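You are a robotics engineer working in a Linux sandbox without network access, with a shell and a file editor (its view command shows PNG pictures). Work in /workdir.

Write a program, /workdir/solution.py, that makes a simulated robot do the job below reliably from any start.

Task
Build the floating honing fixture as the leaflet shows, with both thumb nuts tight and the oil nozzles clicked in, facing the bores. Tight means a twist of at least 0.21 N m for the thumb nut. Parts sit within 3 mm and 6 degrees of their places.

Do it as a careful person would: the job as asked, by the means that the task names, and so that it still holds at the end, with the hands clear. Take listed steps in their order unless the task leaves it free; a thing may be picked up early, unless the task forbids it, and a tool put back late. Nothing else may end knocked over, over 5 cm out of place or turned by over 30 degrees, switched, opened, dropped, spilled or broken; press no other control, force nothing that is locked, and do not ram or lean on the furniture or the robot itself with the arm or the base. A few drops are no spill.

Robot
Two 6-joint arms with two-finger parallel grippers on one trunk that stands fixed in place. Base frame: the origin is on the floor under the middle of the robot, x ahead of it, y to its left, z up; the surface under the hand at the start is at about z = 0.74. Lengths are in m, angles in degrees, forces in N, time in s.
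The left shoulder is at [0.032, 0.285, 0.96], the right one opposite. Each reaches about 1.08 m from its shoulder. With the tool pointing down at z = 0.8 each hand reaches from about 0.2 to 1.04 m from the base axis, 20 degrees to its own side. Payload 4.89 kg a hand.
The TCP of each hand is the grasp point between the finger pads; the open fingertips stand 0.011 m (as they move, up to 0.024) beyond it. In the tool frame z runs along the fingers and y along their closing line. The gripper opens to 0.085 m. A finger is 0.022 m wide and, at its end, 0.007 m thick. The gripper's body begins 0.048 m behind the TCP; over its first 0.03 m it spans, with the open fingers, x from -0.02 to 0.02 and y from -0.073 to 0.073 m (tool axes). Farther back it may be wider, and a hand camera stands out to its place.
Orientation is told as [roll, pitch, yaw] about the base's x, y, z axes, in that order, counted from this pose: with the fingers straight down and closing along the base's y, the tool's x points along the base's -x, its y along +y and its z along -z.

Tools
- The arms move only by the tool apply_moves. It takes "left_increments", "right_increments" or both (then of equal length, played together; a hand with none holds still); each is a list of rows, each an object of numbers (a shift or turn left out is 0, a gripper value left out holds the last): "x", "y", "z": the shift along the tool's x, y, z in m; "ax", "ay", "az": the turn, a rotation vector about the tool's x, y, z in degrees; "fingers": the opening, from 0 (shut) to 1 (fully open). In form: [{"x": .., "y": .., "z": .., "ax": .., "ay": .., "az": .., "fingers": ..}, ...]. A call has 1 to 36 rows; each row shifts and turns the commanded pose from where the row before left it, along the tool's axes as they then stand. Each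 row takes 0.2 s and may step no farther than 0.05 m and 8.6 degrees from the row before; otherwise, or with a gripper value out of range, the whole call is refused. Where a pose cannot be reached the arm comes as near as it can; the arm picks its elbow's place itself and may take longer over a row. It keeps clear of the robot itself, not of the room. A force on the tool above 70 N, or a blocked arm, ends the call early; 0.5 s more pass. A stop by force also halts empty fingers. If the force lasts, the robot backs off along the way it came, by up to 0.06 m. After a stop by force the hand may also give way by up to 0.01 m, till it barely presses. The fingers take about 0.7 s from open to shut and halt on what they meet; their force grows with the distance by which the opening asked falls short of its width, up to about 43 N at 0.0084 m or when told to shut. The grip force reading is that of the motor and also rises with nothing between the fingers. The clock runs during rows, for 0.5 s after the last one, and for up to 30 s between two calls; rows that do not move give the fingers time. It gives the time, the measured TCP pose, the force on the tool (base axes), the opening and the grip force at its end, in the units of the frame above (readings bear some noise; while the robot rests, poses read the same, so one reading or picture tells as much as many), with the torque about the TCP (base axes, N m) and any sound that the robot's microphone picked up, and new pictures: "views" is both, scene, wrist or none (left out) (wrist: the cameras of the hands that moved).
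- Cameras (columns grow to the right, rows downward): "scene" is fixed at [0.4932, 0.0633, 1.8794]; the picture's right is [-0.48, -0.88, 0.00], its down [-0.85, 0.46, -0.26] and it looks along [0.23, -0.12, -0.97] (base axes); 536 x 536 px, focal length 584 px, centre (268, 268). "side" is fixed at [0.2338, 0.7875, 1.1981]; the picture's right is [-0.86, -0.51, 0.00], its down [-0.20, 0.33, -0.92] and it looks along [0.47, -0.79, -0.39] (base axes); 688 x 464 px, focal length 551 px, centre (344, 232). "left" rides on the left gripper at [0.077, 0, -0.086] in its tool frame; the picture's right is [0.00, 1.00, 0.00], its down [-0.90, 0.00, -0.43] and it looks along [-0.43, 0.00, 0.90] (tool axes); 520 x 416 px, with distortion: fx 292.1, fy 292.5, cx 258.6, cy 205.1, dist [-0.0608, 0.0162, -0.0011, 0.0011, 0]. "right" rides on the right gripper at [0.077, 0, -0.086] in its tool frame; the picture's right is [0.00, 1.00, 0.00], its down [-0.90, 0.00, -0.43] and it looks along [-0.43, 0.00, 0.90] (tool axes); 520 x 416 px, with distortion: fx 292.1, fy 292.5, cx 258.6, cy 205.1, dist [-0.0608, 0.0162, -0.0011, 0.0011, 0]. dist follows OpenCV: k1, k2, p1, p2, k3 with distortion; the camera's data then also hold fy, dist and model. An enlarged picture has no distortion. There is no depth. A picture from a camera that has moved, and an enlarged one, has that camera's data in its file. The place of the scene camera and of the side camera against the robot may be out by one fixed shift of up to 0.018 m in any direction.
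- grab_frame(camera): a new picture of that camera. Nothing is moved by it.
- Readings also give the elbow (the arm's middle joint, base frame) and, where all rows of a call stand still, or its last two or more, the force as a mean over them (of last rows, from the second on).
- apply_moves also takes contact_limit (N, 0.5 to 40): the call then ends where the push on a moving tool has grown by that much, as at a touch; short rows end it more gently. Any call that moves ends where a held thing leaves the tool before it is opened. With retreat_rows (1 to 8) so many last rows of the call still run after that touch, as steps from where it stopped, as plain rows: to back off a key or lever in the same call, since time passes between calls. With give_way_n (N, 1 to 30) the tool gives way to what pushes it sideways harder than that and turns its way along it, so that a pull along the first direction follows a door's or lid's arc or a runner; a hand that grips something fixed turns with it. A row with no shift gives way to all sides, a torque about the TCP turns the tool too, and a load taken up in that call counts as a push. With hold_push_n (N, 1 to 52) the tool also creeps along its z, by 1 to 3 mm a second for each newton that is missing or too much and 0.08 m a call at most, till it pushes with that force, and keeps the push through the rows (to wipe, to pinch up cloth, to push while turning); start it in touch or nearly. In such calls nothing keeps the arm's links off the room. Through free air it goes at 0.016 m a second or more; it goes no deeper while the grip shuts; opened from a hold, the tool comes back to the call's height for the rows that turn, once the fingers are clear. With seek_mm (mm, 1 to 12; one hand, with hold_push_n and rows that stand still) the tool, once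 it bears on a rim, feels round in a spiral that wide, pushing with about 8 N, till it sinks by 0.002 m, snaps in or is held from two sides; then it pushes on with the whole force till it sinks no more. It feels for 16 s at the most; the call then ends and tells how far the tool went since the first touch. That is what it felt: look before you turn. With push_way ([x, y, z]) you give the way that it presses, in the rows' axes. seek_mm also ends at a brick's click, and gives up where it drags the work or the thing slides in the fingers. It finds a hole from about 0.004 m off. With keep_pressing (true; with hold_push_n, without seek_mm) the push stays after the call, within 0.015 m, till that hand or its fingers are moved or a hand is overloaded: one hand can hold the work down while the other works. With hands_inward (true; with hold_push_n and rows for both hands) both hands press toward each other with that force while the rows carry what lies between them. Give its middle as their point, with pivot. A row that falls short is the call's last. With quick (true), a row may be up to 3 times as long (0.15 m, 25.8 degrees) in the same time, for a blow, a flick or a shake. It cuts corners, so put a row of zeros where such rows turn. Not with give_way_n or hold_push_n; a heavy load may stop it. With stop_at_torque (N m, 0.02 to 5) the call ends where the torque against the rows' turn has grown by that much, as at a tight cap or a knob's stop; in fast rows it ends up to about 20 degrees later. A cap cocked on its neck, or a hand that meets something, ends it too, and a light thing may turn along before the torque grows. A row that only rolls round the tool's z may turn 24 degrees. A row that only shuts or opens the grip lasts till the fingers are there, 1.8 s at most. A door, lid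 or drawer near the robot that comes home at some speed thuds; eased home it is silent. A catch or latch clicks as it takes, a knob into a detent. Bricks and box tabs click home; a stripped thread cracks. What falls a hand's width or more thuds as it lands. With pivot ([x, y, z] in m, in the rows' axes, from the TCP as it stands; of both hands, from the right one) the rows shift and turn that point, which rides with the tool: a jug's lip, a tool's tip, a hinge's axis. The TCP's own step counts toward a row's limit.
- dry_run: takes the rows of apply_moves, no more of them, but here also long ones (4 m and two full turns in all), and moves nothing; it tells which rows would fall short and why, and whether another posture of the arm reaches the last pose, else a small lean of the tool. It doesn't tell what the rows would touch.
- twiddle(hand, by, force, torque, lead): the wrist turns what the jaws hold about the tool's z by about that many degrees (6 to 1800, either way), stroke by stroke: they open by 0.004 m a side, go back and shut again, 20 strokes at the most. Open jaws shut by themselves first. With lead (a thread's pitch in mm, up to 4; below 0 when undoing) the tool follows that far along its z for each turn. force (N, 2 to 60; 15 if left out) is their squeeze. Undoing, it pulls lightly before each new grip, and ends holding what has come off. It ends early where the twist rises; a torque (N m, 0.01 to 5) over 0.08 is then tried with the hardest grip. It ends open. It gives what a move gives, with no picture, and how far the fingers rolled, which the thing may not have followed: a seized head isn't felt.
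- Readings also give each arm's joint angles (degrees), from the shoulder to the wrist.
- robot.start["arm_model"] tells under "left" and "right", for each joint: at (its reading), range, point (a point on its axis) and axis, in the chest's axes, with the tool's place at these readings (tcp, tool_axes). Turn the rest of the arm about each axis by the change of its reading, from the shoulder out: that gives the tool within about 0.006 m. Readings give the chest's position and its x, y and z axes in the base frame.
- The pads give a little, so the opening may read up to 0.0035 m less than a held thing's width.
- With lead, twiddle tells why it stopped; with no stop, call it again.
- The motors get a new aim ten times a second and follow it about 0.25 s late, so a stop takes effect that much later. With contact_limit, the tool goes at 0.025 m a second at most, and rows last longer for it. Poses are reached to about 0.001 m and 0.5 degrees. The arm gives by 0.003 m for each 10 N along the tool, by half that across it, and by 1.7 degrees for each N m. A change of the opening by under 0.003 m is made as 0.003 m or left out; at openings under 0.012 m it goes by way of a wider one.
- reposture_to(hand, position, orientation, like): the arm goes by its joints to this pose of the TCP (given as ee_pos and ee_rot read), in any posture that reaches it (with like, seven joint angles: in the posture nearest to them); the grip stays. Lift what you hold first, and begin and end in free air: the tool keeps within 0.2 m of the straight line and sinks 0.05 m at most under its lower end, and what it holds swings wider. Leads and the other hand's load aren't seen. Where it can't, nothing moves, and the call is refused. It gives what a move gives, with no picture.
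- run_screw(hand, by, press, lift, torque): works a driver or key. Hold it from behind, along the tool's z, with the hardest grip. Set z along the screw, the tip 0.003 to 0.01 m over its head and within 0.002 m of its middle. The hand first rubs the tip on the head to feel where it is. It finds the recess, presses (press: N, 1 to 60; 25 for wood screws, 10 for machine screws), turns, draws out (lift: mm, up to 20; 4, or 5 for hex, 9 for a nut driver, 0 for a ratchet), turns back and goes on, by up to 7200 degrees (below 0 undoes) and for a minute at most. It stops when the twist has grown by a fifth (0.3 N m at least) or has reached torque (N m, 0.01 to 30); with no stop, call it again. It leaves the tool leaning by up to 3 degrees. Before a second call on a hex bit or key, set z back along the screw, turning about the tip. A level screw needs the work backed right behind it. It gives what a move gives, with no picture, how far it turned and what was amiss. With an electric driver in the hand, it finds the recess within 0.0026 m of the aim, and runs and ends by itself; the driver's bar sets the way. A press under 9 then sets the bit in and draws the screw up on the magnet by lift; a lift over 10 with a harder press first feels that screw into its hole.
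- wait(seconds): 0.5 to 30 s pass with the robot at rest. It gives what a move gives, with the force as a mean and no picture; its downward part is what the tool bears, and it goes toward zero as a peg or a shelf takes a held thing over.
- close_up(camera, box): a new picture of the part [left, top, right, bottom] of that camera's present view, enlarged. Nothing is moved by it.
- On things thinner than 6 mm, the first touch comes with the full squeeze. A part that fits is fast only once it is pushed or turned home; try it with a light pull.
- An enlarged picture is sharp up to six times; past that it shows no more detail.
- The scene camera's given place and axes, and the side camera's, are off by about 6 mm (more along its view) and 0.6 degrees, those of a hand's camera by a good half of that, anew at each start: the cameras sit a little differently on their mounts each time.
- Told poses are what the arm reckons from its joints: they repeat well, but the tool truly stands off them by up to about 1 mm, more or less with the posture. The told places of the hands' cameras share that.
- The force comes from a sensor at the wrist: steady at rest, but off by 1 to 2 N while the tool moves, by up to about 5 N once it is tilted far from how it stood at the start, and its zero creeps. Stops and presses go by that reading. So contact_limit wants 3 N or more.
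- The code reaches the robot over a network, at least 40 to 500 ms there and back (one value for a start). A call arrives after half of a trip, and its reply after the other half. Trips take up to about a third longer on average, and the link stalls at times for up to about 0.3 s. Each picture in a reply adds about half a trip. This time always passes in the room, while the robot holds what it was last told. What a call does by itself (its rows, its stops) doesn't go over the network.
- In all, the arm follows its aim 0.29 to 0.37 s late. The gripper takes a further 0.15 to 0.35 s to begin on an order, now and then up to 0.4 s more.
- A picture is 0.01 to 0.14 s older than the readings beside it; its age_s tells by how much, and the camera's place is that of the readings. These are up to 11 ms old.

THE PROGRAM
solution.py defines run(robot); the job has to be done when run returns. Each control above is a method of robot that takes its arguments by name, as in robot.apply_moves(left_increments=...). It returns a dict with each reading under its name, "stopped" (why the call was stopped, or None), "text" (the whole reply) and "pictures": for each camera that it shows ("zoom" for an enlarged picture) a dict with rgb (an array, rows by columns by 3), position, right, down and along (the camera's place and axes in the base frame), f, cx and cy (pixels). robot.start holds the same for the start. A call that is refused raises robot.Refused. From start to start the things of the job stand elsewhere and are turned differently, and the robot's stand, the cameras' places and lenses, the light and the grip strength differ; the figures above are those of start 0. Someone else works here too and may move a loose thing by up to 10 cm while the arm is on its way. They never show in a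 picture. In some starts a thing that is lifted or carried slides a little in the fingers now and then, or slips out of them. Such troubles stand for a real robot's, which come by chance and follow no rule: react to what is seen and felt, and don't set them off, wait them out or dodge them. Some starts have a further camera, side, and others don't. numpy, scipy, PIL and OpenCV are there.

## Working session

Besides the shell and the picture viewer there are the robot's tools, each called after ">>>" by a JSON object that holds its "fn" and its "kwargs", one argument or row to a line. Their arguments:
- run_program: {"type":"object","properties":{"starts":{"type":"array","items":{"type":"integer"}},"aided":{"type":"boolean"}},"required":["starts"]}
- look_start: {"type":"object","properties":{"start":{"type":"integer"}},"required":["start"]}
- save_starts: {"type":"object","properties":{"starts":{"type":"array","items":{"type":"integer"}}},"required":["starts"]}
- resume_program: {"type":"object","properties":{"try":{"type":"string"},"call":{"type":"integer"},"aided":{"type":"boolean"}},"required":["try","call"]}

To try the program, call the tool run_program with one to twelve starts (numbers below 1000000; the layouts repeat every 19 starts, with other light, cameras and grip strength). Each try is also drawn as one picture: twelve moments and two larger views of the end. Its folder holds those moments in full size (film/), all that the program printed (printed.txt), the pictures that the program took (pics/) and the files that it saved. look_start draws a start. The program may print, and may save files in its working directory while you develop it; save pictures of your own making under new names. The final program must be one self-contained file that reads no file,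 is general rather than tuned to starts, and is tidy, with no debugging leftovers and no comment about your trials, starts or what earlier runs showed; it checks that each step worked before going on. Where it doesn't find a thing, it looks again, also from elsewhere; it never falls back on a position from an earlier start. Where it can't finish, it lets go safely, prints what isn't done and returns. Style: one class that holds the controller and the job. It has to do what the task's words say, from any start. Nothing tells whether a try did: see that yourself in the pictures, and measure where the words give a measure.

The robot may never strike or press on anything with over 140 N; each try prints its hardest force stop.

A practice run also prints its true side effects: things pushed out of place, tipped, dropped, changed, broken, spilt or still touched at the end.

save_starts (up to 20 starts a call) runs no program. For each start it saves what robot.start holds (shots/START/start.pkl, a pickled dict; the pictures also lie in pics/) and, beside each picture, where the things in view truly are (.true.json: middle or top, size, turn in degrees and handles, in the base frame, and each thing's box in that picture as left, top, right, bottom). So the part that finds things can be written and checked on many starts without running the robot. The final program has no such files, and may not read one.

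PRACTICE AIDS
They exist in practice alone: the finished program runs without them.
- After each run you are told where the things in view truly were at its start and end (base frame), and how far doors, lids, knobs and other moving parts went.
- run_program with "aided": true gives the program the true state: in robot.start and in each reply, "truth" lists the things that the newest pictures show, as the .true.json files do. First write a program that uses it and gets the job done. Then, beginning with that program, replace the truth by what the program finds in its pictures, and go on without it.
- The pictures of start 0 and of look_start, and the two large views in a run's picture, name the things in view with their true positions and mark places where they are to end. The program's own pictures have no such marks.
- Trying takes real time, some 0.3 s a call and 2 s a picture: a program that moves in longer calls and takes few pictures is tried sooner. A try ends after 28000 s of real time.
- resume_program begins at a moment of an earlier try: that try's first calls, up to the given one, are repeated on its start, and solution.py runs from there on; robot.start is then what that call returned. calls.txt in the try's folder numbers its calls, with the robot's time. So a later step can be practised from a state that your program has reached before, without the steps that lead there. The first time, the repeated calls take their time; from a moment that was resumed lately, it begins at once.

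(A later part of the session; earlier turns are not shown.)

```bash
cd /workdir && md5sum solution.py final_v2.py && python3 -m py_compile solution.py && echo compiled && wc -l solution.py && grep -nE "open\(|pickle|np\.load|imread|imwrite|truth" solution.py | head
```

```text
c20c5dc09cdd98507828995a9de2d7ca  solution.py
c20c5dc09cdd98507828995a9de2d7ca  final_v2.py
compiled
2204 solution.py
```

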